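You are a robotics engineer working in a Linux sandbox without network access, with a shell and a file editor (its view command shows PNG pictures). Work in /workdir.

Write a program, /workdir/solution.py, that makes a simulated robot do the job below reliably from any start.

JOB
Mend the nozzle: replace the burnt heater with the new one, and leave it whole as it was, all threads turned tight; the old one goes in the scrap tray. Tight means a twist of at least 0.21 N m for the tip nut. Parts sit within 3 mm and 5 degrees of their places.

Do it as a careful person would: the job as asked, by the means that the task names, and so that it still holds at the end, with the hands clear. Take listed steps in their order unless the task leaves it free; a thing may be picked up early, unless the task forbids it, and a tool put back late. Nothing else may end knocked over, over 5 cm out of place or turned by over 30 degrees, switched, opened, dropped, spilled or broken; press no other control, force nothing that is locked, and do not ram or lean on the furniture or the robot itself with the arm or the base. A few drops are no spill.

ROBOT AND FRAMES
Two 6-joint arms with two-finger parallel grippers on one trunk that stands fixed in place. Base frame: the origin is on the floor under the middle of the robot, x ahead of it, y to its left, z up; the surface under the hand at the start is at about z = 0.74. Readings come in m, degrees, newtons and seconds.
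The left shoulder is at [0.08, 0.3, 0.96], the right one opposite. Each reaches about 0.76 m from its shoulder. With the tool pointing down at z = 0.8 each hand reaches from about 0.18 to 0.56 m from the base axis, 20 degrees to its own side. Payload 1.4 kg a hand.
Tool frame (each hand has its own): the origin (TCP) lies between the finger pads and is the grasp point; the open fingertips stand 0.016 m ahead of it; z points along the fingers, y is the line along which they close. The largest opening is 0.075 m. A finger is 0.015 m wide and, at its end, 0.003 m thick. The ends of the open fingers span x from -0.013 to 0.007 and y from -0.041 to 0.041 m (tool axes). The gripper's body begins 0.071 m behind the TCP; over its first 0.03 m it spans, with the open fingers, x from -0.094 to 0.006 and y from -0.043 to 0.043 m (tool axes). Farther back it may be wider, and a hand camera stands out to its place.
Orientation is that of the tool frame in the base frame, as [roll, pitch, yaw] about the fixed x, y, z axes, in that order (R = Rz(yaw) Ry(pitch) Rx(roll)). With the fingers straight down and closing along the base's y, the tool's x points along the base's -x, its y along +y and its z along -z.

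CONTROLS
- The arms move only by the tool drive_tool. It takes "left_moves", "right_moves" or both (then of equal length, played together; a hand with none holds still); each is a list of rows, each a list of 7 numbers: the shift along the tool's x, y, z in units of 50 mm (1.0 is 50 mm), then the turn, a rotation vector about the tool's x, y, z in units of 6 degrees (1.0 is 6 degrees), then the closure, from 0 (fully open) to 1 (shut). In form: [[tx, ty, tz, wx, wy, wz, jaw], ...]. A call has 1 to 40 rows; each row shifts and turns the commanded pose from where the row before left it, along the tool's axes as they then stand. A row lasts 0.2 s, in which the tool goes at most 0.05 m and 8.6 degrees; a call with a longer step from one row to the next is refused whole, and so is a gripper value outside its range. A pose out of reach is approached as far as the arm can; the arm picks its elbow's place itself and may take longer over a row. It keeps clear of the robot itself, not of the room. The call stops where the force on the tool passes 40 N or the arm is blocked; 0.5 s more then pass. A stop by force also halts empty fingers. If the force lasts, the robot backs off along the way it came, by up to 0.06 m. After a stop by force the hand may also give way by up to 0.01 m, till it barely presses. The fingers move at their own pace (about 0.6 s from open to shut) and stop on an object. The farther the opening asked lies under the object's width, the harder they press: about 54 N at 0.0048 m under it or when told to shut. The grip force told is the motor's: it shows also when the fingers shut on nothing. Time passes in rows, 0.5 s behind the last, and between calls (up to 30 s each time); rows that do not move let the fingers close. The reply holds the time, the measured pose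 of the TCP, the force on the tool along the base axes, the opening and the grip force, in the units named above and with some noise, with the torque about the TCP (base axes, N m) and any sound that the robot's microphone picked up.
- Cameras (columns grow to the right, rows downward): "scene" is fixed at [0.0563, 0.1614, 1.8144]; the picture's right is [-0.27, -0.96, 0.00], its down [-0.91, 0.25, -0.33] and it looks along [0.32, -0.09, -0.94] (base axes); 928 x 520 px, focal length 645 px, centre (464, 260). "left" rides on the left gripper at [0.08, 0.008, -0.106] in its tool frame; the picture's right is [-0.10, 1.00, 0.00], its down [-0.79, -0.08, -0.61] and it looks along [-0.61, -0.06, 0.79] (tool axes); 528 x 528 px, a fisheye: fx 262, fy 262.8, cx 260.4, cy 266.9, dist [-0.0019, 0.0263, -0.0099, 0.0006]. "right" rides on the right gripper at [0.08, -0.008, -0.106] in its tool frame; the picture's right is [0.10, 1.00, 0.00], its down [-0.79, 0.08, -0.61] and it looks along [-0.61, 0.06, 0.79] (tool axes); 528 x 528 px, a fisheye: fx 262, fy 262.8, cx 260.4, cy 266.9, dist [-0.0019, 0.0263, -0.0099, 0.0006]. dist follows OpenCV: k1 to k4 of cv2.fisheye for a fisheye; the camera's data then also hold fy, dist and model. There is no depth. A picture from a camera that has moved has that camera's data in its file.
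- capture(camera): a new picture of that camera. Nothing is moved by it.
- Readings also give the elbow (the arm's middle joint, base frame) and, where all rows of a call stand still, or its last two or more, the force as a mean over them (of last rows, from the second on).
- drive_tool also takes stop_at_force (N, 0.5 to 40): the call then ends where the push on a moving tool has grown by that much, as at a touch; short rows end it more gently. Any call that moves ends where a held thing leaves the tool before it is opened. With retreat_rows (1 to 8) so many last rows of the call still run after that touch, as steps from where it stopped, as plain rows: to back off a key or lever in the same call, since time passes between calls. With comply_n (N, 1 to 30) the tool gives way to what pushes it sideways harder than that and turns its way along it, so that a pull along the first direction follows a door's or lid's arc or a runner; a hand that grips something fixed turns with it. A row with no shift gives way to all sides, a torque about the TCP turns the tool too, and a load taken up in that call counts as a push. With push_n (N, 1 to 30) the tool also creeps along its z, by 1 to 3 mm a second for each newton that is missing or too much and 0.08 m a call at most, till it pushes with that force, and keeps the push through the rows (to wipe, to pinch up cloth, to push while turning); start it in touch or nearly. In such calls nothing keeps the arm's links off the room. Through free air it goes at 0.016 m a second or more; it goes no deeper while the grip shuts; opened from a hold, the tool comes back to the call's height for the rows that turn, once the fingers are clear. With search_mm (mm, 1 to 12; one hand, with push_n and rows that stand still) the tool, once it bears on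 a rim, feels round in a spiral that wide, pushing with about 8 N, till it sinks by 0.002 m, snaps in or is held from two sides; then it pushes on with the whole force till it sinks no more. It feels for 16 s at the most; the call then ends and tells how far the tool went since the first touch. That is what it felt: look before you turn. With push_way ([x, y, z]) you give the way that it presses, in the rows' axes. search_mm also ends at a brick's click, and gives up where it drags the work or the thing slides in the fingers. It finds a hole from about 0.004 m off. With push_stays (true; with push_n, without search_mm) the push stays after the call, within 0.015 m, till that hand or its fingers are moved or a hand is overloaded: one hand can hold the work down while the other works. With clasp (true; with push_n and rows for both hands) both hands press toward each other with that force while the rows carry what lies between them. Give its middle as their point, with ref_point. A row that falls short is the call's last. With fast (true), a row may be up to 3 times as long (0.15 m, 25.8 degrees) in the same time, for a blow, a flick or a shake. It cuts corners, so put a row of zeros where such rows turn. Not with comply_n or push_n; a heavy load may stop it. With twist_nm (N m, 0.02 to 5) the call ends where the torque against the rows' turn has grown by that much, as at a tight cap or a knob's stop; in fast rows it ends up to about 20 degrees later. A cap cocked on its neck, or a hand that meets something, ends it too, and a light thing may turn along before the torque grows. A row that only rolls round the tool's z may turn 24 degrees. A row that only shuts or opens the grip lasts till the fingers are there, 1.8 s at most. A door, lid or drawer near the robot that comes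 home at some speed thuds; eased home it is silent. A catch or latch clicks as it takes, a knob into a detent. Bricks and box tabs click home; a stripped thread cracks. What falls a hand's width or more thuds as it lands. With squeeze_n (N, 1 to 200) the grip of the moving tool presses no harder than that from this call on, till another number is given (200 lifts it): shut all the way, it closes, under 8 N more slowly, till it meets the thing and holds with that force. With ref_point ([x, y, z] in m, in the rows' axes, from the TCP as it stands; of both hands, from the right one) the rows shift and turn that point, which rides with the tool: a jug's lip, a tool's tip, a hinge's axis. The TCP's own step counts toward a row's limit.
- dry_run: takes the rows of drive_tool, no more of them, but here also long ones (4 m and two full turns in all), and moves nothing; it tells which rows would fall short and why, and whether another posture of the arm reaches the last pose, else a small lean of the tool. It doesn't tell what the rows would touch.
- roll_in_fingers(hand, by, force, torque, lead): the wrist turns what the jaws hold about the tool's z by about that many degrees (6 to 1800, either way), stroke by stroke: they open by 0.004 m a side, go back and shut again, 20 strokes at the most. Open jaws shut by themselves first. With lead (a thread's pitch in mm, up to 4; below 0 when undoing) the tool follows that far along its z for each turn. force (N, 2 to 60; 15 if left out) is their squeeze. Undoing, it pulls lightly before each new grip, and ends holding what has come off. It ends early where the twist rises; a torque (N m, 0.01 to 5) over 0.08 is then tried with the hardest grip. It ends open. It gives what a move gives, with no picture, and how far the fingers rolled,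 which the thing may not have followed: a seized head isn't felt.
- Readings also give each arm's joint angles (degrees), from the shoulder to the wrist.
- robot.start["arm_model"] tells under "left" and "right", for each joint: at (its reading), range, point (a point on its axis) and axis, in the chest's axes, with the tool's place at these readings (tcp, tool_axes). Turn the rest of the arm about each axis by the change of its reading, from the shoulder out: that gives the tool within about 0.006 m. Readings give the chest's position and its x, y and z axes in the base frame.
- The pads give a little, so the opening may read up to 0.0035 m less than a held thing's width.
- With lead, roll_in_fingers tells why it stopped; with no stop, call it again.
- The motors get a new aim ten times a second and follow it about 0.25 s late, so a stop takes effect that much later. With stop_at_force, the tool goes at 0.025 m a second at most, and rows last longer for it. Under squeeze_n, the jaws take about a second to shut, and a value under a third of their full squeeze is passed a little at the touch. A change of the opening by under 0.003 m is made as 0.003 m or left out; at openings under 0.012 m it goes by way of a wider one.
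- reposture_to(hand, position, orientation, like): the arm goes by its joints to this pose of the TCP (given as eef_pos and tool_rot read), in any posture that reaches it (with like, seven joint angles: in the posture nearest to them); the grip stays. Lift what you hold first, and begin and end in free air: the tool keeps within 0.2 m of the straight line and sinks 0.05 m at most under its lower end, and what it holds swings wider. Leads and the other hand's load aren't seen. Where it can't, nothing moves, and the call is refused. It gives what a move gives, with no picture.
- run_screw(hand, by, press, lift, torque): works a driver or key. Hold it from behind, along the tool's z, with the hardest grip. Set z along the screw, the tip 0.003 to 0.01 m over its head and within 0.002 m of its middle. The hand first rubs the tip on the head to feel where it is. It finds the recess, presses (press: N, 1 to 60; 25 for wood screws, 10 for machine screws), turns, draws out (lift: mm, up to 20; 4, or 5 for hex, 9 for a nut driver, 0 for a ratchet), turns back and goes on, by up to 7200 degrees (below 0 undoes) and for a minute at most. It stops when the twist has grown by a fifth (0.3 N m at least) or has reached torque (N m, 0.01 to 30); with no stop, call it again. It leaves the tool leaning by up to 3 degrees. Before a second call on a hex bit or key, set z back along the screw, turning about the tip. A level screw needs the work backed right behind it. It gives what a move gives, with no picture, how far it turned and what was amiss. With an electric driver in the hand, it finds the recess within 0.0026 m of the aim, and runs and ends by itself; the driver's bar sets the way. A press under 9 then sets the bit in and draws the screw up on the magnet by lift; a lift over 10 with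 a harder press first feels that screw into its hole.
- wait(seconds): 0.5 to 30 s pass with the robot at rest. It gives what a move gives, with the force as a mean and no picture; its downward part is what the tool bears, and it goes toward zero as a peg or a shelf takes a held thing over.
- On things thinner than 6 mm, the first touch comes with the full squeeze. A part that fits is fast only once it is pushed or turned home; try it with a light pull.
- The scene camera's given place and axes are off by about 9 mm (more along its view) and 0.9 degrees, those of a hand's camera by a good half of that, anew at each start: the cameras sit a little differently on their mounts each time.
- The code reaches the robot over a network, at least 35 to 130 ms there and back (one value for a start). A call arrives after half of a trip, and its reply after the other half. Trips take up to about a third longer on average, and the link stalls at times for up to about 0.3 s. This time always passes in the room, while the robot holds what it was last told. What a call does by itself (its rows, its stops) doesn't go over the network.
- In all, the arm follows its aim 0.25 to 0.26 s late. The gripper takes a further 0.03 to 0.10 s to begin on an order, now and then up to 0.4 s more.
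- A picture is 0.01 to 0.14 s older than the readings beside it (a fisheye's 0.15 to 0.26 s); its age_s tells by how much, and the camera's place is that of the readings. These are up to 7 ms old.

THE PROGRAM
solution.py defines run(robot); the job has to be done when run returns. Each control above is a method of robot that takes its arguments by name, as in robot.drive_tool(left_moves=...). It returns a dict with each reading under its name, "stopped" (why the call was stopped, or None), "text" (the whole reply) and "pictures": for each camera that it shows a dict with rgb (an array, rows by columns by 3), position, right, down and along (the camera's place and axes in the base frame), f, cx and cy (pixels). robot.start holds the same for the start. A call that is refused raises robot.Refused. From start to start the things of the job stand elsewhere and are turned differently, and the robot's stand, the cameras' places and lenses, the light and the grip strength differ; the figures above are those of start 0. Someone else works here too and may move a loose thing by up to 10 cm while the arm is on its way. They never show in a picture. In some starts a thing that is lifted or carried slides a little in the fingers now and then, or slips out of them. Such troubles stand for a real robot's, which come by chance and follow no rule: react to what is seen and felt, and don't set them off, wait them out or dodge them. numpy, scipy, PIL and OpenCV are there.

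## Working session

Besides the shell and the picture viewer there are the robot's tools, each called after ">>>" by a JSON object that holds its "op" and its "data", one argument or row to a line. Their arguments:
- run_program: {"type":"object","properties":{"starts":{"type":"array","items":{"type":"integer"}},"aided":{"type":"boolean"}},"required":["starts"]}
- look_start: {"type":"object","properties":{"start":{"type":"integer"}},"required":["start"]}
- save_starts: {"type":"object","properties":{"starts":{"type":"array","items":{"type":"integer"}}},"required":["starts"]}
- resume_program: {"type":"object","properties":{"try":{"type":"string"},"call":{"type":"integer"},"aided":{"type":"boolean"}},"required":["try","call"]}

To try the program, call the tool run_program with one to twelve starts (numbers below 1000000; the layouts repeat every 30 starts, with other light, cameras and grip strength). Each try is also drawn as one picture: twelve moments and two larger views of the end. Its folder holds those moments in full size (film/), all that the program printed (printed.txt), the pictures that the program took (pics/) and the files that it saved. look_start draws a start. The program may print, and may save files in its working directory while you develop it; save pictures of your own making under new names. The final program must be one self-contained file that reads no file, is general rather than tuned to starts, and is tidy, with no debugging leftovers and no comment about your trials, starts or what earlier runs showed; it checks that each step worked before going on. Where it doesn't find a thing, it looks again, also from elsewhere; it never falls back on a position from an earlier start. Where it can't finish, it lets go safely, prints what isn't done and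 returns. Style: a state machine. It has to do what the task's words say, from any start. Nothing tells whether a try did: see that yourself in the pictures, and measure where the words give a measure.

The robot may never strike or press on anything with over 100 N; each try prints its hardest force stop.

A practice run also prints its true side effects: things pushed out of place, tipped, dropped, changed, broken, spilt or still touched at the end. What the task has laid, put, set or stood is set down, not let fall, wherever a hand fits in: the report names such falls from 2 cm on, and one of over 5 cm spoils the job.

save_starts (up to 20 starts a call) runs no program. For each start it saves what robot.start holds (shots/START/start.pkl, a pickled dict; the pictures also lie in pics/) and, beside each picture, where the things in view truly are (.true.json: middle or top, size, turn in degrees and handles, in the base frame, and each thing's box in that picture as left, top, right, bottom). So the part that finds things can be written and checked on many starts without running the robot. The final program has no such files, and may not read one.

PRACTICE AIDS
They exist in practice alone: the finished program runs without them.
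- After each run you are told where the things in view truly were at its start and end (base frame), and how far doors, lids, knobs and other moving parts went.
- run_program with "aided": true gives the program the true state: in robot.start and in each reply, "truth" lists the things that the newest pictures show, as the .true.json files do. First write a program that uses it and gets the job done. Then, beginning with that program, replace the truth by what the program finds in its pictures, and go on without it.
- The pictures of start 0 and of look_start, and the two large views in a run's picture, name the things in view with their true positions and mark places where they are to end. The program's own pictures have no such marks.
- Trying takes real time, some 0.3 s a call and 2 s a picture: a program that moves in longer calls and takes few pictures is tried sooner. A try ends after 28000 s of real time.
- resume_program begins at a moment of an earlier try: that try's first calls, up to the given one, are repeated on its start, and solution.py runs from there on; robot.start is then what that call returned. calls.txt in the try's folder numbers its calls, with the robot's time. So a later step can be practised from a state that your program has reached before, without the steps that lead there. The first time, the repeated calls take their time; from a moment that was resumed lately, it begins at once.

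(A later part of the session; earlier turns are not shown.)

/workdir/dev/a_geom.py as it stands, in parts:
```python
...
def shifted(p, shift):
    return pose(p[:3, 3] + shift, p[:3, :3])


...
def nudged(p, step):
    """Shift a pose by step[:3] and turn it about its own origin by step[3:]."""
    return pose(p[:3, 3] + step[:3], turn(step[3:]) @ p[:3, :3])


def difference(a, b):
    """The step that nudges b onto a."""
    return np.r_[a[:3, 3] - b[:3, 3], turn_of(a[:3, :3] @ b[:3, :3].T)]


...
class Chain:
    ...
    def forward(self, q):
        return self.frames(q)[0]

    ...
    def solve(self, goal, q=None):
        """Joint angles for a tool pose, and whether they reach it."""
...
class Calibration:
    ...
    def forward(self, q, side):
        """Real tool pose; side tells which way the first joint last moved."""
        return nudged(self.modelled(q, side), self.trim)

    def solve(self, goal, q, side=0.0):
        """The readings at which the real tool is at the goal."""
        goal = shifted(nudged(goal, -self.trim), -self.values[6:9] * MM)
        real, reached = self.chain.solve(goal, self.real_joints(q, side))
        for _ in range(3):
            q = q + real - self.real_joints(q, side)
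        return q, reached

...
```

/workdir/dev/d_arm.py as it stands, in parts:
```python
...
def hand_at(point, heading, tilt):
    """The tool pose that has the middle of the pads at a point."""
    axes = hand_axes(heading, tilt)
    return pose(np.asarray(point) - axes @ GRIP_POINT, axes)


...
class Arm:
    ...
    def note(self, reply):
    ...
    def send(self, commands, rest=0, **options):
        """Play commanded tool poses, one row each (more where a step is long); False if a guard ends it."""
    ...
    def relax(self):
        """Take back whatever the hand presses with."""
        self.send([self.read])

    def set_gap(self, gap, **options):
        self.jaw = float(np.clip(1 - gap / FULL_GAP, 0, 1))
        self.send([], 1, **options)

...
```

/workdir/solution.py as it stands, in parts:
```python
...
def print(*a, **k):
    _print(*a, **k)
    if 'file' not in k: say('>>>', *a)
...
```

```bash
cd /workdir/runs && awk '/== unscrew/{f=1} f' 020_start3/dev.txt | grep -v "n=0\|look#" | head -48 | cut -c1-135; echo; awk '/== unscrew/{f=1} f' 020_start5/dev.txt | grep -v "n=0\|look#" | sed -n '58,76p' | cut -c1-135
```

```text
[  37   57.6] == unscrew part=tip nut arm=left stack=4 cpu=4
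[  39   64.0]       l n=22 grip=[ -0.6   3.9 178.7] hd=-24.7 lag=[ 0.4  1.8 -2.2  1.5  0.5  0.5] F=[-2.  1. -0.] Mz=0.01 gap=52.8 
[  41   65.6]       l n=3 grip=[  0.3   0.6 130.7] hd=-24.6 lag=[ 0.3  1.2 -0.3  0.2 -0.4  0.5] F=[-0.  0.  0.] Mz=0.0 gap=52.8 
[  42   66.8]       l n=2 grip=[  0.   -1.2 128.7] hd=-55.2 lag=[ 0.1  0.4 -0.1  0.3 -0.4 -0.3] F=[-1.  0.  0.] Mz=0.03 gap=52.8 {'fast
[  43   66.8]   on_post tip nut at [  0.3  -0.2 117. ] yaw=4.3 lean=1.9 share=0.86 true z=118.5 yaw=30.0 tilt=0
[  44   67.8]       l n=1 grip=[  0.3  -0.5 128.9] hd=-54.9 lag=[ 0.   0.1 -0.1  0.1 -0.1 -0.1] F=[-2.  1. -1.] Mz=0.01 gap=52.8 
[  46   72.8]       l n=13 grip=[  1.4   1.2 129. ] hd=35.1 lag=[ 0.2  0.9 -0.9  1.2  1.1  0.8] F=[-2.  2. -1.] Mz=0.03 gap=28.2 
[  48   75.7]       l n=6 grip=[ -0.5  -0.7 130.2] hd=-85.2 lag=[-0.   0.9 -0.6  0.5 -0.5 -0. ] F=[-3.  2. -1.] Mz=0.01 gap=53.4 {'fast
[  49   76.5]       l n=1 grip=[ -0.   -0.7 130.7] hd=-85.2 lag=[ 0.  -0.   0.1 -0.  -0.  -0. ] F=[ 0. -1. -0.] Mz=-0.04 gap=53.4 
[  51   82.1]       l n=17 grip=[  2.4   1.9 130.3] hd=35.3 lag=[ 0.2  0.7 -0.5  0.9  0.6  0.6] F=[-1.  1.  2.] Mz=-0.02 gap=28.2 
[  53   85.0]       l n=6 grip=[ -1.   -0.5 131.1] hd=-85.0 lag=[-0.   1.  -0.9  0.6 -0.6 -0.1] F=[-4.  1. -1.] Mz=0.0 gap=53.4 {'fast'
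[  54   85.8]       l n=1 grip=[ -0.8  -0.4 131.5] hd=-85.0 lag=[-0.   0.   0.   0.  -0.   0.1] F=[ 0. -0. -0.] Mz=-0.04 gap=53.4 
[  56   91.6]       l n=17 grip=[  1.9   2.1 131.5] hd=34.9 lag=[ 0.2  0.9 -0.7  1.   0.7  1.1] F=[-1. -0.  2.] Mz=-0.06 gap=28.2 
[  58   95.0]       l n=7 grip=[ -1.5  -0.7 131.8] hd=-85.3 lag=[-0.1  0.8 -0.4  0.1 -0.5 -0.3] F=[-4.  1. -0.] Mz=0.03 gap=53.4 {'fast
[  59   95.8]       l n=1 grip=[ -1.2  -0.5 132.4] hd=-85.3 lag=[ 0.   0.1 -0.1  0.1 -0.1 -0. ] F=[1. 0. 0.] Mz=-0.05 gap=53.4 
[  61  101.5]       l n=17 grip=[  2.    2.  131.1] hd=34.9 lag=[ 0.2  1.1 -1.3  1.6  0.5  1. ] F=[ 0. -0.  1.] Mz=-0.03 gap=28.2 
[  63  104.7]       l n=7 grip=[ -2.5  -1.1 131.8] hd=-85.5 lag=[-0.   1.2 -1.3  0.7 -0.5 -0.1] F=[-3.  1. -1.] Mz=0.02 gap=53.4 {'fast
[  65  105.9]       l n=1 grip=[  3.8  -0.  132.3] hd=-85.7 lag=[-0.1  1.2 -0.9  0.3 -0.7 -0.2] F=[-1. -1.  1.] Mz=0.0 gap=53.4 
[  66  106.9]       l n=1 grip=[ -5.4   2.7 125.4] hd=-85.7 lag=[ 0.2  0.3 -0.9  0.5 -0.7  0.3] F=[ 1.  0. -0.] Mz=-0.04 gap=53.4 
[  67  107.9]       l n=1 grip=[ -0.6   0.7 131.9] hd=-85.7 lag=[ 0.3  0.2 -1.   0.4 -0.2  0.3] F=[ 2. -2. -0.] Mz=0.02 gap=53.4 
[  68  108.7]       l n=1 grip=[ -1.4   1.6 129.4] hd=-85.7 lag=[ 0.  -0.2 -0.3  0.1 -0.2  0. ] F=[ 0. -1.  0.] Mz=0.01 gap=53.4 
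[  70  114.5]       l n=17 grip=[  0.3   1.3 128.8] hd=35.0 lag=[ 0.   0.8 -1.5  1.6  0.8  0.8] F=[-3.  0.  0.] Mz=-0.03 gap=28.2 
[  72  117.6]       l n=7 grip=[ -2.7  -0.5 133.4] hd=-85.5 lag=[-0.1  1.5 -1.7  0.9 -0.7 -0. ] F=[-1.  0. -0.] Mz=0.02 gap=53.4 {'fast
[  73  118.4]       l n=1 grip=[ -3.5   0.2 131.8] hd=-85.4 lag=[ 0.   0.  -0.4  0.2 -0.1 -0.1] F=[ 1. -1.  0.] Mz=0.02 gap=53.4 
[  75  124.0]       l n=17 grip=[  0.8   2.2 130.8] hd=34.6 lag=[-0.   1.2 -1.9  2.   0.5  1.3] F=[-2.  0. -1.] Mz=-0.01 gap=28.2 
[  77  127.2]       l n=7 grip=[ -3.   -0.9 133.6] hd=-85.9 lag=[ 0.   1.4 -1.4  0.7 -0.3  0. ] F=[-2.  0. -0.] Mz=0.04 gap=53.4 {'fast
[  78  127.9]       l n=1 grip=[ -5.    0.2 130.7] hd=-85.9 lag=[-0.   0.1 -0.7  0.3 -0.1 -0. ] F=[ 1. -1.  0.] Mz=-0.02 gap=53.4 
[  80  133.7]       l n=17 grip=[  0.7   2.3 131. ] hd=34.7 lag=[-0.1  1.3 -2.1  2.1  0.4  1.1] F=[-1. -1. -1.] Mz=-0.04 gap=28.2 
[  82  136.7]       l n=6 grip=[ -3.   -0.1 134.1] hd=-85.4 lag=[ 0.1  1.7 -2.   1.2 -0.5 -0.3] F=[-2.  1. -0.] Mz=-0.01 gap=53.4 {'fas
[  83  137.5]       l n=1 grip=[ -5.1   1.2 131.2] hd=-85.4 lag=[ 0.   0.2 -0.9  0.4 -0.   0. ] F=[ 1. -1. -0.] Mz=0.02 gap=53.4 
[  85  143.1]       l n=17 grip=[ -1.2   0.7 129.7] hd=34.7 lag=[-0.2  1.2 -2.3  2.1  0.7  0.9] F=[-2. -2.  0.] Mz=-0.03 gap=28.2 
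[  87  146.1]       l n=6 grip=[ -4.4  -0.6 135.6] hd=-85.9 lag=[-0.   1.8 -1.9  0.7 -0.3  0.1] F=[-2.  0. -1.] Mz=0.06 gap=53.4 {'fast
[  89  147.2]       l n=1 grip=[ -2.4   2.8 133.8] hd=-86.7 lag=[-0.1  1.9 -2.   0.8  0.3 -0. ] F=[-3.  0. -0.] Mz=0.03 gap=53.4 
[  90  148.2]       l n=1 grip=[ -2.3   2.2 133.3] hd=-86.6 lag=[ 0.1  1.6 -1.7  0.7 -0.5  0.4] F=[-2. -0.  1.] Mz=-0.02 gap=53.4 
[  91  149.2]       l n=1 grip=[ -0.1   1.6 133.1] hd=-86.6 lag=[ 0.3  1.6 -1.8  0.1 -0.3  0.6] F=[-1.  0.  0.] Mz=0.02 gap=53.4 
[  92  150.0]       l n=1 grip=[ -4.7   3.1 128.3] hd=-86.6 lag=[ 0.2  0.  -1.1  0.1  0.1  0. ] F=[ 3. -0.  1.] Mz=0.02 gap=53.4 
[  94  155.8]       l n=17 grip=[ -2.   -0.4 129.2] hd=34.5 lag=[-0.1  1.  -2.1  1.9  0.8  1. ] F=[-2. -1.  0.] Mz=-0.01 gap=28.5 
[  96  158.9]       l n=7 grip=[ -3.9  -0.1 135.2] hd=-86.0 lag=[-0.   1.7 -2.   0.9 -0.6  0.1] F=[-1.  0.  0.] Mz=0.03 gap=53.4 {'fast
[  97  159.8]       l n=1 grip=[ -6.5   1.4 133.3] hd=-85.9 lag=[-0.   0.1 -0.6  0.  -0.2 -0.1] F=[ 2. -2. -0.] Mz=0.04 gap=53.4 
[  99  165.6]       l n=17 grip=[ -0.8   0.9 131.7] hd=35.1 lag=[-0.2  1.3 -2.2  2.   0.7  0.6] F=[-1.  0.  0.] Mz=-0.05 gap=28.2 
[ 101  168.5]       l n=6 grip=[ -3.9   0.3 134.7] hd=-85.5 lag=[-0.1  1.7 -2.2  1.1 -0.7  0.1] F=[-2. -0. -1.] Mz=0.0 gap=53.4 {'fast'
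[ 102  169.3]       l n=1 grip=[ -7.4   2.1 130.7] hd=-85.5 lag=[ 0.   0.2 -1.3  0.4 -0.1 -0. ] F=[ 3. -1.  1.] Mz=0.01 gap=53.4 
[ 104  174.9]       l n=17 grip=[ -1.5   0.2 131.1] hd=34.4 lag=[-0.2  1.6 -2.9  2.7  0.9  1.2] F=[-0. -2.  0.] Mz=-0.06 gap=28.2 
[ 106  178.1]       l n=7 grip=[ -4.1   0.4 136.5] hd=-85.8 lag=[ 0.   2.  -2.4  1.2 -0.7 -0.3] F=[-1.  0.  0.] Mz=-0.01 gap=53.4 {'fas
[ 107  178.9]       l n=1 grip=[ -7.7   2.2 132. ] hd=-85.7 lag=[ 0.   0.2 -1.3  0.4 -0.1 -0.1] F=[-0. -0. -0.] Mz=0.02 gap=53.4 
[ 109  184.8]       l n=17 grip=[ -1.4   0.2 132.2] hd=34.4 lag=[-0.2  1.6 -2.8  2.6  0.9  1.2] F=[-1. -1. -0.] Mz=-0.07 gap=28.2 
[ 111  187.9]       l n=7 grip=[ -4.8   0.3 136.2] hd=-85.7 lag=[ 0.   2.  -2.6  1.3 -0.5 -0.3] F=[-1.  0.  0.] Mz=0.01 gap=53.4 {'fast
[ 113  189.1]       l n=1 grip=[ -4.6   3.2 134.3] hd=-86.1 lag=[-0.2  2.2 -2.9  1.5  0.2 -0.1] F=[-2.  1.  0.] Mz=-0.01 gap=53.4 

[ 129  218.1]       l n=16 grip=[  2.3   2.1 132. ] hd=45.7 lag=[ 0.   0.4 -1.3  1.9 -0.   0.6] F=[-3.  0. -1.] Mz=0.01 gap=28.4 
[ 131  221.2]       l n=7 grip=[ -0.4  -3.3 132.7] hd=-74.2 lag=[-0.3  0.4 -1.1  1.5 -0.6 -0.8] F=[-3. -0. -1.] Mz=0.05 gap=53.2 {'fast
[ 133  222.5]       l n=1 grip=[  0.9  -2.5 134.8] hd=-74.9 lag=[-0.6  0.1 -0.8  1.2 -0.6 -0.6] F=[-1.  1.  0.] Mz=0.03 gap=53.2 
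[ 134  223.4]       l n=1 grip=[ -3.4   0.7 130.8] hd=-74.0 lag=[-0.6 -1.2 -0.3  1.3 -0.6 -0.2] F=[ 0. -0.  0.] Mz=-0.02 gap=53.2 
[ 135  224.4]       l n=1 grip=[ -3.1   0.9 133.3] hd=-74.2 lag=[-0.3 -1.3 -1.2  1.3 -0.3 -0.6] F=[-1.  1. -1.] Mz=0.0 gap=53.2 
[ 136  225.4]       l n=1 grip=[ -1.    0.1 135.5] hd=-74.3 lag=[-0.2 -1.3 -1.4  1.3 -0.5 -0.8] F=[-1. -0. -0.] Mz=0.0 gap=53.2 
[ 137  226.2]       l n=1 grip=[  1.1  -0.2 135. ] hd=-74.0 lag=[-0.1 -0.1  0.   0.5 -0.1 -0.3] F=[1. 0. 0.] Mz=0.02 gap=53.2 
[ 139  231.2]       l n=16 grip=[  0.9   0.3 134.9] hd=45.7 lag=[ 0.1  0.7 -1.1  1.5  0.4  0.5] F=[-2.  1.  2.] Mz=-0.04 gap=28.2 
[ 141  234.3]       l n=7 grip=[  0.7  -3.6 133.4] hd=-74.4 lag=[-0.4  0.4 -1.   1.6 -0.7 -0.7] F=[ 1. -1.  0.] Mz=-0.02 gap=53.2 {'fas
[ 142  235.1]       l n=1 grip=[  2.1  -3.8 132.3] hd=-74.2 lag=[-0.2 -0.1 -0.2  0.6 -0.1 -0.2] F=[ 0. -0.  0.] Mz=-0.04 gap=53.2 
[ 144  240.3]       l n=17 grip=[  2.9   2.2 131.8] hd=45.8 lag=[ 0.   0.4 -1.6  2.4 -0.4  0.4] F=[-1.  1. -0.] Mz=-0.03 gap=28.4 
[ 145  241.2]       l n=1 grip=[  1.6   1.8 132.5] hd=46.2 lag=[ 0.1 -1.2 -3.3  4.2 -1.1  0.1] F=[ -1.   2. -10.] Mz=-0.02 gap=28.4 
[ 146  242.1]       l n=1 grip=[  3.4   2.4 131.6] hd=46.4 lag=[-0.  -0.2  0.1  0.3 -0.4 -0.2] F=[1. 0. 2.] Mz=0.0 gap=28.4 
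[ 148  245.2]       l n=6 grip=[  0.   -3.7 133.4] hd=-73.8 lag=[-0.5  0.1 -0.7  1.2 -0.6 -0.6] F=[ 1. -2.  0.] Mz=0.05 gap=53.2 {'fast
[ 149  245.9]       l n=1 grip=[  1.4  -3.9 133.1] hd=-73.5 lag=[-0.2 -0.  -0.1  0.5 -0.1 -0.3] F=[-0.  0.  0.] Mz=0.0 gap=53.2 
[ 151  251.1]       l n=16 grip=[  2.7   1.6 133.1] hd=45.8 lag=[ 0.   0.5 -1.4  2.2 -0.2  0.4] F=[-2.  2. -1.] Mz=-0.02 gap=28.4 
[ 152  252.1]       l n=1 grip=[  0.9  -0.8 143.4] hd=46.3 lag=[-0.2 -1.2 -0.9  1.3 -0.7 -0.4] F=[ 0. -1. -1.] Mz=0.0 gap=28.4 
[ 152  252.1] == draw_off part=tip nut arm=left stack=4 cpu=6
[ 153  253.9]       l n=5 foot=[ -0.   -2.  163.1] hd=46.3 lag=[-0.3 -1.7 -1.   1.3  0.6 -0.3] F=[ 0.  1. -1.] Mz=0.0 gap=28.4 
```

```bash
cd /workdir/dev && sed -n '46,49p' ../runs/020_start3/calls.txt | cut -c1-400; cat > x_t.py <<'E'

def run(robot):
    np.set_printoptions(precision=2, suppress=True, linewidth=200)
    a = Arm(robot, "left")
    home = hand_at([0.40, 0.25, 0.93], 0, 15)
    def probe(tag):
        out = []
        for s in (1, -1):
            q = a.chain.solve(home, a.q)[0]
            a.send([a.chain.forward(q + s * 4), a.chain.forward(q + s * 2), home], 3); out.append(a.q.copy())
        print(tag, 'q off', (out[0] + out[1]) / 2 - q, 'pose off', difference(a.chain.forward((out[0] + out[1]) / 2), home) * [1e3, 1e3, 1e3, 1, 1, 1])
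    probe('start'); probe('again')
    a.send([shifted(home, [0.0002 * k, 0, 0]) for k in range(1, 41)] + [home]); probe('small shifts')
    a.send([nudged(home, np.r_[0, 0, 0, 0, 0, 0.025 * k]) for k in range(1, 81)] + [home]); probe('small turns')
    a.send([nudged(home, np.r_[0.01, 0, 0, 0, 0, 8]), home] * 10); probe('shift+turn')
    a.send([nudged(home, np.r_[0.01, 0, 0, 0, 0, 20]), home] * 10, fast=True); probe('fast shift+turn')
    for k in range(6):
        a.send([nudged(home, np.r_[0, 0, 0, 0, 0, h]) for h in np.arange(-20, -61, -20)], 1, fast=True)
        a.send([nudged(home, np.r_[0, 0, 0, 0, 0, h]) for h in np.arange(-52.5, 61, 7.5)], 1)
        a.send([nudged(home, np.r_[0, 0, 0, 0, 0, h]) for h in np.arange(40, -1, -20)], 1, fast=True)
    probe('strokes')
    for k in range(8):
        a.set_gap(0.0, squeeze_n=40); a.set_gap(0.05)
    probe('jaws')
    for k in range(8):
        a.send([shifted(home, [0.01, 0, 0])], 1); a.relax(); a.send([home], 1)
    probe('relax')
    rot = Rotation.from_matrix(home[:3, :3]).as_euler('xyz', degrees=True)
    t = robot.wait(seconds=0.5)['clock']
    r = robot.reposture_to(hand='left', position=home[:3, 3].tolist(), orientation=rot.tolist()); a.note(r); print('took', r['clock'] - t, r['text'][-120:])
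    probe('reposture')
E
cat a_geom.py b_vision.py c_things.py c_parts.py d_arm.py x_t.py > ../solution.py
```

```text
46 72.8 s drive_tool
47 73.7 s drive_tool
48 75.7 s drive_tool
49 76.5 s drive_tool
```

>>> {"op": "run_program", "data": {
  "starts": [3],
  "aided": true
}}

```text
start 3: the program ran to its end; ended at 166 s after 87 calls; force stops 0; side effects: none; picture: runs/021_start3/film.png
truly, at the start (base frame, m): new heater middle [0.646, -0.066, 0.768], turned 50.0 degrees; shield tube middle [0.48, 0.1, 0.823], turned -90.0 degrees; insulating ring middle [0.48, 0.1, 0.853], turned -90.0 degrees; tip nut middle [0.48, 0.1, 0.865], turned -90.0 degrees; tip cap middle [0.48, 0.1, 0.881], turned -90.0 degrees; burnt heater middle [0.48, 0.1, 0.817], turned -90.0 degrees; scrap top [0.5, -0.18, 0.744], turned -90.0 degrees; scrap tray middle [0.5, -0.18, 0.754], turned -90.0 degrees; leaflet middle [0.675, 0.215, 0.873], turned -93.0 degrees; core middle [0.249, 0.08, 0.764], turned -78.0 degrees
truly, at the end (base frame, m): new heater middle [0.646, -0.066, 0.768], turned 50.0 degrees; shield tube middle [0.48, 0.1, 0.823], turned -90.0 degrees; insulating ring middle [0.48, 0.1, 0.853], turned -90.0 degrees; tip nut middle [0.48, 0.1, 0.865], turned -90.0 degrees; tip cap middle [0.48, 0.1, 0.881], turned -90.0 degrees; burnt heater middle [0.48, 0.1, 0.817], turned -90.0 degrees; scrap top [0.5, -0.18, 0.744], turned -90.0 degrees; scrap tray middle [0.5, -0.18, 0.754], turned -90.0 degrees; core middle [0.249, 0.08, 0.764], turned -78.0 degrees; leaflet middle [0.675, 0.215, 0.873], turned -93.0 degrees
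start q off [-0.16  0.17 -0.05 -0.1   0.14 -0.21] pose off [ 0.79  1.43 -0.71  0.19  0.   -0.  ]
again q off [-0.03  0.27 -0.15  0.12 -0.07  0.08] pose off [ 0.08 -0.12 -0.87 -0.06  0.25  0.08]
small shifts q off [ 0.08  0.57 -0.23 -0.1  -0.08  0.08] pose off [ 1.18 -0.93 -2.12 -0.06  0.25 -0.02]
small turns q off [ 0.53 -0.06  0.6  -0.49  0.37  0.32] pose off [-1.18 -2.17 -2.35  0.28  0.   -0.13]
shift+turn q off [ 0.01  0.75 -0.35 -0.11  0.2  -0.17] pose off [ 1.93  0.36 -2.53  0.28  0.25 -0.13]
fast shift+turn q off [ 0.23  0.48  0.05 -0.39  0.27 -0.01] pose off [ 1.08 -0.77 -2.81  0.28  0.1  -0.18]
strokes q off [-0.01  0.38 -0.02 -0.5   0.01 -0.74] pose off [ 2.07  0.38 -1.84  0.18 -0.15 -0.7 ]
jaws q off [-0.09  0.37  0.13 -0.66 -0.11 -0.82] pose off [ 2.01  0.57 -2.46  0.08 -0.14 -0.73]
relax q off [-0.05  0.09  0.3  -0.48 -0.01 -0.78] pose off [ 0.58  0.81 -1.72  0.18 -0.1  -0.7 ]
took 0.799999999999983  -0.2989, 1.1962]
chest position: [0.0001, -0.0, 0.9598]
chest axes: [[1.0, 0.0, 0.0], [0.0, 1.0, 0.0], [0.0, 0.0, 1.0]]
reposture q off [ 0.    0.19 -0.17  0.12 -0.05  0.1 ] pose off [ 0.21 -0.26 -0.35 -0.05  0.15  0.08]
```

```bash
cd /workdir/dev; ls; wc -l *.py; cat mk.sh; cat a_geom.py
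```

```text
a_geom.py
b_vision.py
b_vision0.py
ba0.py
ba1.pkl
ba1.py
ba2.py
ba3.py
ba4.py
ba5.py
ba6.py
c_arm0.py
c_parts.py
c_things.py
d_arm.py
e1.py
e10.py
e2.py
e3.py
e4.py
e5.py
e6.py
e7.py
e8.py
e9.py
e_room.py
f_job.py
fing.pkl
fing.py
fing2.pkl
fing2.py
fit0.py
kin0.py
lib.py
lib0.py
mk.sh
old
t1.py
t2.py
t3.py
t4.py
t5.py
t6.py
v1.py
v2.py
v3.py
v4.py
view.py
vis0.py
x_dev.py
x_t.py
   218 a_geom.py
   237 b_vision.py
   205 b_vision0.py
    22 ba0.py
    25 ba1.py
    13 ba2.py
    30 ba3.py
    20 ba4.py
    20 ba5.py
    29 ba6.py
   109 c_arm0.py
   147 c_parts.py
   106 c_things.py
   224 d_arm.py
    26 e1.py
    33 e10.py
    24 e2.py
    13 e3.py
    26 e4.py
    37 e5.py
    54 e6.py
    23 e7.py
     9 e8.py
    22 e9.py
   121 e_room.py
   645 f_job.py
    85 fing.py
    18 fing2.py
   100 fit0.py
    30 kin0.py
    77 lib.py
    56 lib0.py
    19 t1.py
    15 t2.py
    46 t3.py
    16 t4.py
    10 t5.py
    11 t6.py
     9 v1.py
    19 v2.py
    14 v3.py
    16 v4.py
    26 view.py
    46 vis0.py
   113 x_dev.py
    31 x_t.py
  3195 total
cd /workdir/dev; cat a_geom.py b_vision.py c_things.py c_parts.py d_arm.py e_room.py f_job.py "$@" > ../solution.py; python3 -m py_compile ../solution.py && date
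import contextlib
import itertools
import math
from collections import namedtuple
from functools import cached_property, partial

import cv2
import numpy as np
from scipy.spatial import ConvexHull
from scipy.spatial.transform import Rotation

# ---------------------------------------------------------------------------
# Geometry helpers. Lengths are in metres, angles in degrees, poses are 4 x 4.
# ---------------------------------------------------------------------------
MM = 0.001
UP = np.array([0.0, 0.0, 1.0])
TABLE_Z = 0.74


def unit(v):
    v = np.asarray(v, float)
    return v / (np.linalg.norm(v, axis=-1, keepdims=True) + 1e-12)


def length(v):
    return float(np.linalg.norm(v))


def turn(vector):
    """Rotation matrix of a rotation vector."""
    return cv2.Rodrigues(np.radians(np.asarray(vector, float)))[0]


def turn_of(matrix):
    return Rotation.from_matrix(matrix).as_rotvec(degrees=True)


def pose(position=(0, 0, 0), rotation=None):
    result = np.eye(4)
    result[:3, 3] = position
    if rotation is not None:
        result[:3, :3] = rotation
    return result


def inverse(p):
    return pose(-p[:3, :3].T @ p[:3, 3], p[:3, :3].T)


def apply(p, points):
    return np.asarray(points, float) @ p[:3, :3].T + p[:3, 3]


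def shifted(p, shift):
    return pose(p[:3, 3] + shift, p[:3, :3])


def raised(p, height):
    return shifted(p, height * UP)


def nudged(p, step):
    """Shift a pose by step[:3] and turn it about its own origin by step[3:]."""
    return pose(p[:3, 3] + step[:3], turn(step[3:]) @ p[:3, :3])


def difference(a, b):
    """The step that nudges b onto a."""
    return np.r_[a[:3, 3] - b[:3, 3], turn_of(a[:3, :3] @ b[:3, :3].T)]


def hand_axes(heading, tilt):
    """Fingers down and leaning by tilt toward the heading, jaws level."""
    return turn([0, 0, heading]) @ turn([0, -tilt, 0]) @ np.diag([-1.0, 1.0, -1.0])


def bearing(v):
    return math.degrees(math.atan2(v[1], v[0]))


def heading_of(tool):
    return wrapped(bearing(tool[:3, 1]) - 90)


def direction(heading):
    return np.array([math.cos(math.radians(heading)), math.sin(math.radians(heading)), 0.0])


def over(where, half_x, half_y, points):
    """Whether points lie over a rectangle round a pose."""
    return (np.abs(apply(inverse(where), points)[..., :2]) < [half_x, half_y]).all(-1)


def wrapped(angle, period=360.0):
    return (angle + period / 2) % period - period / 2


# ---------------------------------------------------------------------------
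# Kinematics, with the errors that lie between the readings and the real hand
# ---------------------------------------------------------------------------
JOINTS = [0, 1, 3, 4, 5, 6]


class Chain:
    """The arm as its readings describe it."""

    def __init__(self, start, side):
        model = start["arm_model"][side]
        chest = np.array(start["chest position"], float)
        chest = np.round(chest, 3)
        self.rest = np.array(model["at"], float)[JOINTS]
        self.limits = np.array(model["range"], float)[JOINTS]
        self.points = np.array(model["point"], float)[JOINTS] + chest
        self.axes = unit(np.array(model["axis"], float)[JOINTS])
        axes = Rotation.from_matrix(np.array(model["tool_axes"]).T).as_matrix()
        self.tool = pose(np.array(model["tcp"]) + chest, axes)

    def frames(self, q):
        """Tool pose, and each joint's axis and a point on it."""
        rotation, shift = np.eye(3), np.zeros(3)
        axes, points = np.empty((6, 3)), np.empty((6, 3))
        for j in range(6):
            axes[j] = rotation @ self.axes[j]
            points[j] = rotation @ self.points[j] + shift
            rotation = rotation @ turn(self.axes[j] * (q[j] - self.rest[j]))
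            shift = points[j] - rotation @ self.points[j]
        return pose(shift, rotation) @ self.tool, axes, points

    def forward(self, q):
        return self.frames(q)[0]

    def jacobian(self, q):
        """Step of the tool (m, degrees) for a degree of each joint."""
        tool, axes, points = self.frames(q)
        return tool, np.vstack([np.radians(np.cross(axes, tool[:3, 3] - points).T), axes.T])

    def solve(self, goal, q=None):
        """Joint angles for a tool pose, and whether they reach it."""
        q = self.rest.copy() if q is None else np.array(q, float)
        weight = np.array([200.0] * 3 + [1.0] * 3)
        for _ in range(40):
            tool, jac = self.jacobian(q)
            error = difference(goal, tool) * weight
            if np.abs(error).max() < 2e-3:
                return q, True
            jac = jac * weight[:, None]
            step = np.linalg.solve(jac.T @ jac + 1e-4 * np.eye(6), jac.T @ error)
            q = q + step * min(1.0, 20.0 / np.abs(step).max())
            q[2] = max(q[2], 18.0)
        return q, False

    def within_limits(self, q):
        return np.clip(q, self.limits[:, 0] + 0.3, self.limits[:, 1] - 0.3)

    def room(self, q):
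        """Degrees left to the nearest joint limit or to a stretched elbow."""
        return min((q - self.limits[:, 0]).min(), (self.limits[:, 1] - q).min(), (q[2] - 30.0) / 2)

    def weight_torques(self, q):
        tool, axes, points = self.frames(q)
        centres = np.array([(points[1] + points[2]) / 2, (points[2] + points[3]) / 2,
                            (points[3] + points[4]) / 2, points[5], apply(tool, [-0.035, 0, -0.09])])
        weights = -9.81 * np.array([1.4, 1.0, 0.45, 0.4, 0.7])
        torques = np.zeros(6)
        for j in range(1, 5):
            lever = weights[j - 1:] @ (centres[j - 1:] - points[j])
            torques[j] = axes[j, 0] * lever[1] - axes[j, 1] * lever[0]
        return torques


class Calibration:
    """Joint offsets, sag and a shift, fitted to hand poses seen by the camera."""

    PRIOR = np.r_[np.zeros(9), 0.07, 0.2, 0.5, 1.3]
    SPREAD = np.r_[3, 0.8, 0.8, 3, 2, 2, 20, 20, 10, 0.03, 0.12, 0.15, 0.25]
    NOISE = np.array([1.2 * MM] * 3 + [0.2] * 3)
    PLAY = -0.16

    def __init__(self, chain):
        self.chain = chain
        self.values = self.PRIOR.copy()
        self.sightings = []
        self.trim = np.zeros(6)

    def real_joints(self, q, side):
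        sag = np.r_[0, self.values[9:], 0] * self.chain.weight_torques(q)
        return q + self.values[:6] + sag + np.r_[self.PLAY * side, np.zeros(5)]

    def modelled(self, q, side):
        return shifted(self.chain.forward(self.real_joints(q, side)), self.values[6:9] * MM)

    def forward(self, q, side):
        """Real tool pose; side tells which way the first joint last moved."""
        return nudged(self.modelled(q, side), self.trim)

    def solve(self, goal, q, side=0.0):
        """The readings at which the real tool is at the goal."""
        goal = shifted(nudged(goal, -self.trim), -self.values[6:9] * MM)
        real, reached = self.chain.solve(goal, self.real_joints(q, side))
        for _ in range(3):
            q = q + real - self.real_joints(q, side)
        return q, reached

    def learn(self, q, side, seen):
        self.sightings = [s for s in self.sightings if np.abs(s[0] - q).max() > 4][-24:]
        self.sightings.append((q.copy(), side, seen))
        for _ in range(2):
            rows = [np.diag(1 / self.SPREAD)]
            errors = [(self.PRIOR - self.values) / self.SPREAD]
            for joints, way, where in self.sightings:
                jac = self.chain.jacobian(self.real_joints(joints, way))[1]
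                sag = (jac * self.chain.weight_torques(joints))[:, 1:5]
                rows.append(np.hstack([jac, np.eye(6)[:, :3] * MM, sag]) / self.NOISE[:, None])
                errors.append(difference(where, self.modelled(joints, way)) / self.NOISE)
            self.values = self.values + np.linalg.lstsq(np.vstack(rows), np.concatenate(errors), rcond=None)[0]
        self.trim = difference(seen, self.modelled(q, side))
```

```bash
cd /workdir/dev; cat d_arm.py e_room.py
```

```text
# ---------------------------------------------------------------------------
# One arm: friction-compensated moves of the real hand
# ---------------------------------------------------------------------------
FULL_GAP = 0.075


class Trouble(Exception):
    """A step didn't work; the text says what was seen or felt."""


def hand_at(point, heading, tilt):
    """The tool pose that has the middle of the pads at a point."""
    axes = hand_axes(heading, tilt)
    return pose(np.asarray(point) - axes @ GRIP_POINT, axes)


def balls(points, radius=0.0):
    return np.c_[points, np.full(len(points), radius)]


def hand_balls(gap):
    """Centres and radii of balls that outline the hand, in the tool's frame."""
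    finger = []
    for z in np.linspace(15, -58, 8):
        back, thickness = (np.interp(z, [-58, -36, -13, 15], sizes) for sizes in ([-94, -48, -29, -6], [26, 17, 8, 3]))
        finger += [[x, y, z] for x in np.linspace(back, 8, 2 + int(-back // 20)) for y in (0, thickness)]
    palm = [[x, y, -60] for x in range(-90, 11, 20) for y in range(-50, 51, 20)]
    return np.vstack([balls(on_finger(np.array(finger) * MM, side, gap)) for side in (1, -1)]
                     + [balls(np.array(palm) * MM, 2 * MM),
                        balls(np.array([[-44, 0, z] for z in range(-115, -260, -35)]) * MM, 50 * MM),
                        balls(np.array([[x, 0, -120] for x in (15, 35, 55)]) * MM, 15 * MM),
                        balls(np.array([[85, 0, -112]]) * MM, 30 * MM)])


def open_gap(part):
    return min(FULL_GAP, part.width + 0.024)


def grasp(part, where, heading, tilt):
    """The tool pose that takes a part as it rests, at about a heading; over a lying one the wrist leans to its top."""
    axis, middle, upward = where[:3, 2], part.middle(where), part.grip - part.height / 2
    if abs(axis[2]) > 0.7:
        flats = wrapped(bearing(where[:3, 0]) - heading, 60) if part.corners == 6 else 0.0
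        return hand_at(middle + upward * UP, heading + flats, tilt)
    heading += wrapped(bearing(axis) - heading, 180)
    way = 1 if part.reversible or axis @ direction(heading) < 0 else -1
    point = middle - way * min(upward, part.height / 4) * direction(heading)
    return hand_at(point + max(0.0, 14 * MM - part.width / 2) * UP, heading, way * tilt)


class Hold:
    """A part between the jaws.

    inhand is its pose in the tool's frame, lean the angle by which the hand
    stays short of setting it upright, shown the share of it that was last seen.
    """

    def __init__(self, part, where, tool):
        inhand = inverse(tool) @ where
        axis = unit(inhand[:3, 2] * [1, 0, 1])
        axis = -axis if part.reversible and axis[2] > 0 else axis
        axes = np.array([np.cross([0, 1, 0], axis), [0, 1, 0], axis]).T
        self.inhand = pose(part.middle(inhand) * [1, 0, 1] - axis * part.height / 2, axes)
        self.part, self.lean, self.shown = part, 0.0, 0.0

    @classmethod
    def planned(cls, part, tilt):
        return cls(part, pose(), hand_at(part.grip * UP, 0, tilt))

    @property
    def tilt(self):
        """The hand's tilt at which the part is upright."""
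        return math.degrees(math.atan2(-self.inhand[0, 2], -self.inhand[2, 2]))

    def tool(self, foot, heading):
        """The tool pose that has the part's middle over foot, and its lowest point at that level."""
        axes = hand_axes(heading, self.tilt - self.lean)
        corners = apply(self.inhand, self.part.hull) @ axes.T
        return pose(foot - np.r_[corners[:, :2].mean(0), corners[:, 2].min()], axes)

    def balls(self):
        radius, height = self.part.radius / MM, self.part.height / MM
        return balls(apply(self.inhand, lathe(*[(radius, z) for z in np.linspace(0, height, 4)], corners=12)))


class Arm:
    FRICTION = np.array([0.23, 0.68, 0.42, 0.42, 0.48, 0.28])

    def __init__(self, robot, side):
        self.robot, self.side = robot, side
        self.chain = Chain(robot.start, side)
        self.calibration = Calibration(self.chain)
        self.base = self.chain.points[0]
        self.q = self.chain.rest.copy()
        self.play = 0.0
        self.heard = ""
        self.note(robot.start)
        self.command = self.read.copy()
        self.jaw = 0.0
        self.hold = None
        picture = Picture(robot.start["pictures"][side])
        self.mount = fit_mount(picture, inverse(self.read) @ picture.pose, self.gap)[0]

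    def note(self, reply):
        side = self.side
        rotation = Rotation.from_euler("xyz", reply[side + "_tool_rot"], degrees=True).as_matrix()
        self.read = pose(reply[side + "_eef_pos"], rotation)
        before = self.q
        self.q = self.chain.solve(self.read, np.array(reply[side + "_joint angles"])[JOINTS])[0]
        self.play = float(np.clip(self.play + (self.q[0] - before[0]) / abs(Calibration.PLAY), -1, 1))
        self.gap = reply[side + "_finger_gap"]
        self.torque = np.array(reply[side + "_torque"], float)
        self.heard += "".join(line for line in reply["text"].splitlines() if line.startswith("heard"))

    @property
    def pose(self):
        return self.calibration.forward(self.q, self.play)

    @property
    def heading(self):
        return heading_of(self.pose)

    @property
    def load(self):
        """The held part's pose in the room."""
        return self.pose @ self.hold.inhand

    @property
    def level(self):
        """How high the held part's lowest point is above the table."""
        return apply(self.load, self.hold.part.hull)[:, 2].min() - TABLE_Z

    @property
    def lag(self):
        return self.chain.solve(self.command, self.q)[0] - self.q

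    def heading_to(self, point):
        return bearing(point - self.base)

    def joints_for(self, goal, near=None, room=2.0):
        """Joint readings that put the real hand at the goal, or None if it is out of reach."""
        q, reached = self.calibration.solve(goal, self.q if near is None else near, self.play)
        return q if reached and self.chain.room(q) >= room else None

    def grips(self, part):
        return self.gap > part.width - 4 * MM

    def send(self, commands, rest=0, **options):
        """Play commanded tool poses, one row each (more where a step is long); False if a guard ends it."""
        rows, aims = [], [self.command]
        scale = 3 if options.get("fast") else 1
        for goal in commands:
            step = difference(goal, aims[-1])
            count = math.ceil(max(length(step[:3]) / 0.045, length(step[3:]) / 8.2, 1e-6) / scale)
            for _ in range(count):
                axes = aims[-1][:3, :3].T
                rows.append([*axes @ step[:3] / count / 0.05, *axes @ step[3:] / count / 6, self.jaw])
                aims.append(nudged(aims[-1], step / count))
        rows = np.array(rows + [[0.0] * 6 + [self.jaw]] * rest).tolist()
        for first in range(0, len(rows), 40):
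            reply = self.robot.drive_tool(**{self.side + "_moves": rows[first:first + 40]}, **options)
            self.note(reply)
            self.command = self.read if reply["stopped"] else aims[min(first + 40, len(aims) - 1)]
            if self.hold and (not self.grips(self.hold.part) or "left the tool" in reply["text"]):
                name, self.hold = self.hold.part.name, None
                raise Trouble(f"the {name} has left the fingers")
            if reply["stopped"] and "twist_nm" not in options:
                raise Trouble(f"the {self.side} hand was stopped: {reply['stopped']}")
            if reply["stopped"]:
                return False
        return True

    def line(self, goals, step, swing):
        """Joint readings along straight lines of the real hand through the goals."""
        here, path = self.pose, [self.q]
        for goal in goals:
            way = difference(goal, here)
            count = max(1, math.ceil(length(way[:3]) / step), math.ceil(length(way[3:]) / swing))
            for k in range(1, count + 1):
                path.append(self.joints_for(nudged(here, way * k / count), path[-1], room=0.0))
                if path[-1] is None:
                    raise Trouble(f"the {self.side} hand can't reach {goal[:3, 3].round(3)}")
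            here = goal
        return path[1:]

    def follow(self, path, rest=1, **options):
        """Follow joint readings, each joint led by what its friction takes."""
        commands, before = [], self.q
        for q in path:
            lead = self.FRICTION * np.clip((q - before) / 0.12, -1, 1)
            commands.append(self.chain.forward(self.chain.within_limits(q + lead)))
            before = q
        return self.send(commands, rest, **options)

    def move(self, *goals, step=0.02, swing=7.5, **options):
        return self.follow(self.line(goals, step, swing), **options)

    def settle(self, goal, within=1.1):
        """Close in on a pose to about so many mm; a joint that sticks is pushed harder each time."""
        for allowed in within * np.linspace(1, 2.5, 12):
            q = self.joints_for(goal, room=0.0)
            if q is None or length(difference(goal, self.pose) * [1000, 1000, 800, 0.7, 0.7, 0.7]) < allowed:
                break
            way, lag = np.sign(q - self.q), self.lag
            lead = way * np.clip(way * lag, self.FRICTION, self.FRICTION + 0.6)
            idle = np.clip(lag, -self.FRICTION, self.FRICTION) / 2
            aim = q + np.where(np.abs(q - self.q) > 0.04, lead, idle)
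            self.send([self.chain.forward(self.chain.within_limits(aim))], 1)

    def relax(self):
        """Take back whatever the hand presses with."""
        self.send([self.read])

    def set_gap(self, gap, **options):
        self.jaw = float(np.clip(1 - gap / FULL_GAP, 0, 1))
        self.send([], 1, **options)

    def photo(self):
        picture = Picture(self.robot.capture(camera=self.side)["pictures"][self.side])
        picture.pose = self.pose @ self.mount
        picture.covers = placed_solids(inverse(self.mount), hand_solids(self.gap))
        return picture


# ---------------------------------------------------------------------------
# The room: what is in the way, and ways round it
# ---------------------------------------------------------------------------
# A place for a part: its foot, how far above that the hand arrives, and what may be touched there.
Site = namedtuple("Site", "foot rise touched")
LOW_THINGS = TABLE_Z + 0.055


class Room:
    def __init__(self):
        self.solids = {}
        self.floors = {}
        self.bare = np.zeros(FLOOR.shape[:2], np.uint8)
        self.put("pedestal", PEDESTAL)

    def put(self, name, points):
        self.solids[name] = np.unique(ConvexHull(points).equations.round(6), axis=0)

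    def put_fixture(self, where):
        self.floors["plate"] = (where, 0.045, 0.075, PLATE_TOP)
        for name, points in FIXTURE_HULLS.items():
            self.put(name, apply(where, points))

    def put_tray(self, where):
        self.floors["tray"] = (where, 0.061, 0.046, TRAY_FLOOR)
        for name, points in TRAY_WALLS.items():
            self.put(name, apply(where, points))

    def floor_under(self, points):
        """The points, set down on the table, the plate or the tray's floor."""
        heights = sum(over(where, x, y, points) * height for where, x, y, height in self.floors.values())
        return points * [1, 1, 0] + np.multiply.outer(TABLE_Z + heights, UP)

    def hides(self, part, point, eye):
        """Whether something else is at a point, or between it and the eye."""
        line = balls(np.linspace(point, eye, 40), 3 * MM)
        return self.clearances(pose(), line, (part, "plate", *TRAY_WALLS))[:-1].min() < 0

    def see(self, picture):
        shown, bare = bare_table(picture)
        shown &= np.linalg.norm(FLOOR - picture.pose[:3, 3], axis=2) < 0.45
        self.bare[shown] = cv2.medianBlur(np.uint8(bare | ~shown), 5)[shown]

    def clearances(self, tool, body, touched=()):
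        """Distances from balls that ride on the tool to each solid and, last, to the level of low things."""
        centres, radii = apply(tool, body[:, :3]), body[:, 3]
        return np.array([((centres @ planes[:, :3].T + planes[:, 3]).max(1) - radii).min()
                         for name, planes in self.solids.items() if name not in touched]
                        + [(centres[:, 2] - radii).min() - LOW_THINGS])

    def is_bare(self, spot):
        return self.bare[np.linalg.norm(FLOOR - spot, axis=2) < 0.028].all()

    def free_spots(self):
        """Points of the table with no other thing near them."""
        space = cv2.distanceTransform(self.bare, cv2.DIST_L2, 3) * CELL
        spots = FLOOR[::4, ::4][space[::4, ::4] > 0.035]
        return [spot for spot in spots if self.clearances(pose(spot + 0.005 * UP), np.zeros((1, 4)))[:-1].min() > 0.058]

    def heading_for(self, arm, part, site, tool_at):
        """The heading for which tool_at gives the best pose to take or leave a part at a site, or None."""
        body = hand_balls(open_gap(part))
        radial = arm.heading_to(site.foot)
        ranked = []
        for offset in range(-100, 101, 10):
            tool = tool_at(radial + offset)
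            offset = wrapped(heading_of(tool) - radial)
            lowest = (apply(tool, body[:, :3])[:, 2] - 1.25 * body[:, 3]).min() - TABLE_Z
            clear = min(self.clearances(raised(tool, rise), body, site.touched)[:-1].min()
                        for rise in np.linspace(0, site.rise, 4))
            if clear > 6 * MM and lowest > 0:
                ranked.append((abs(offset) * 0.15 * MM - min(clear, 22 * MM), radial + offset))
        for _, heading in sorted(ranked):
            if all(arm.joints_for(raised(tool_at(heading), rise)) is not None for rise in (site.rise, 0)):
                return heading
        return None

    def first_fit(self, arm, hold, sites):
        """The first of some sites that the arm can serve with a hold, and its heading there."""
        for site in sites:
            heading = self.heading_for(arm, hold.part, site, partial(hold.tool, site.foot))
            if heading is not None:
                return site, heading
        return None

    @staticmethod
    def lifted(arm, q, tool, level):
        """Joint readings with the hand raised to a level, and drawn in as far as that needs."""
        if tool[2, 3] >= TABLE_Z + level:
            return q
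        inward = -direction(arm.heading_to(tool[:3, 3]))
        for pull in np.arange(0, 0.16, 0.025):
            found = arm.joints_for(shifted(tool, pull * inward + (TABLE_Z + level - tool[2, 3]) * UP), q)
            if found is not None:
                return found
        return q

    def travel(self, arm, goal):
        """Take the hand and its load to a pose in free air, by the lowest way that is clear."""
        end = arm.joints_for(goal, room=0.5)
        if end is None:
            raise Trouble(f"the {arm.side} hand can't reach {goal[:3, 3].round(3)}")
        body = np.vstack([hand_balls(arm.gap)] + ([arm.hold.balls()] if arm.hold else []))
        needed = np.minimum(np.minimum(self.clearances(arm.pose, body), self.clearances(goal, body)) - 3 * MM, 0.018)
        levels = (0.0, 0.13, 0.17, 0.21, 0.245)
        ups = [self.lifted(arm, arm.q, arm.pose, level) for level in levels]
        downs = [self.lifted(arm, end, goal, level) for level in levels]
        best = (-math.inf, None)
        for up, down in sorted(itertools.product(range(len(levels)), repeat=2), key=sum):
            path = []
            for first, last in itertools.pairwise([arm.q, ups[up], downs[down], end]):
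                path += list(np.linspace(first, last, math.ceil(np.abs(last - first).max() / 3.0) + 1)[1:])
            spare = min([(self.clearances(arm.calibration.forward(q, 0), body) - needed).min() for q in path] or [0])
            best = max(best, (spare, path), key=lambda item: item[0])
            if spare >= 0:
                break
        if best[0] < -0.012:
            raise Trouble(f"the {arm.side} hand has no clear way to {goal[:3, 3].round(3)}")
        arm.follow(best[1])
```

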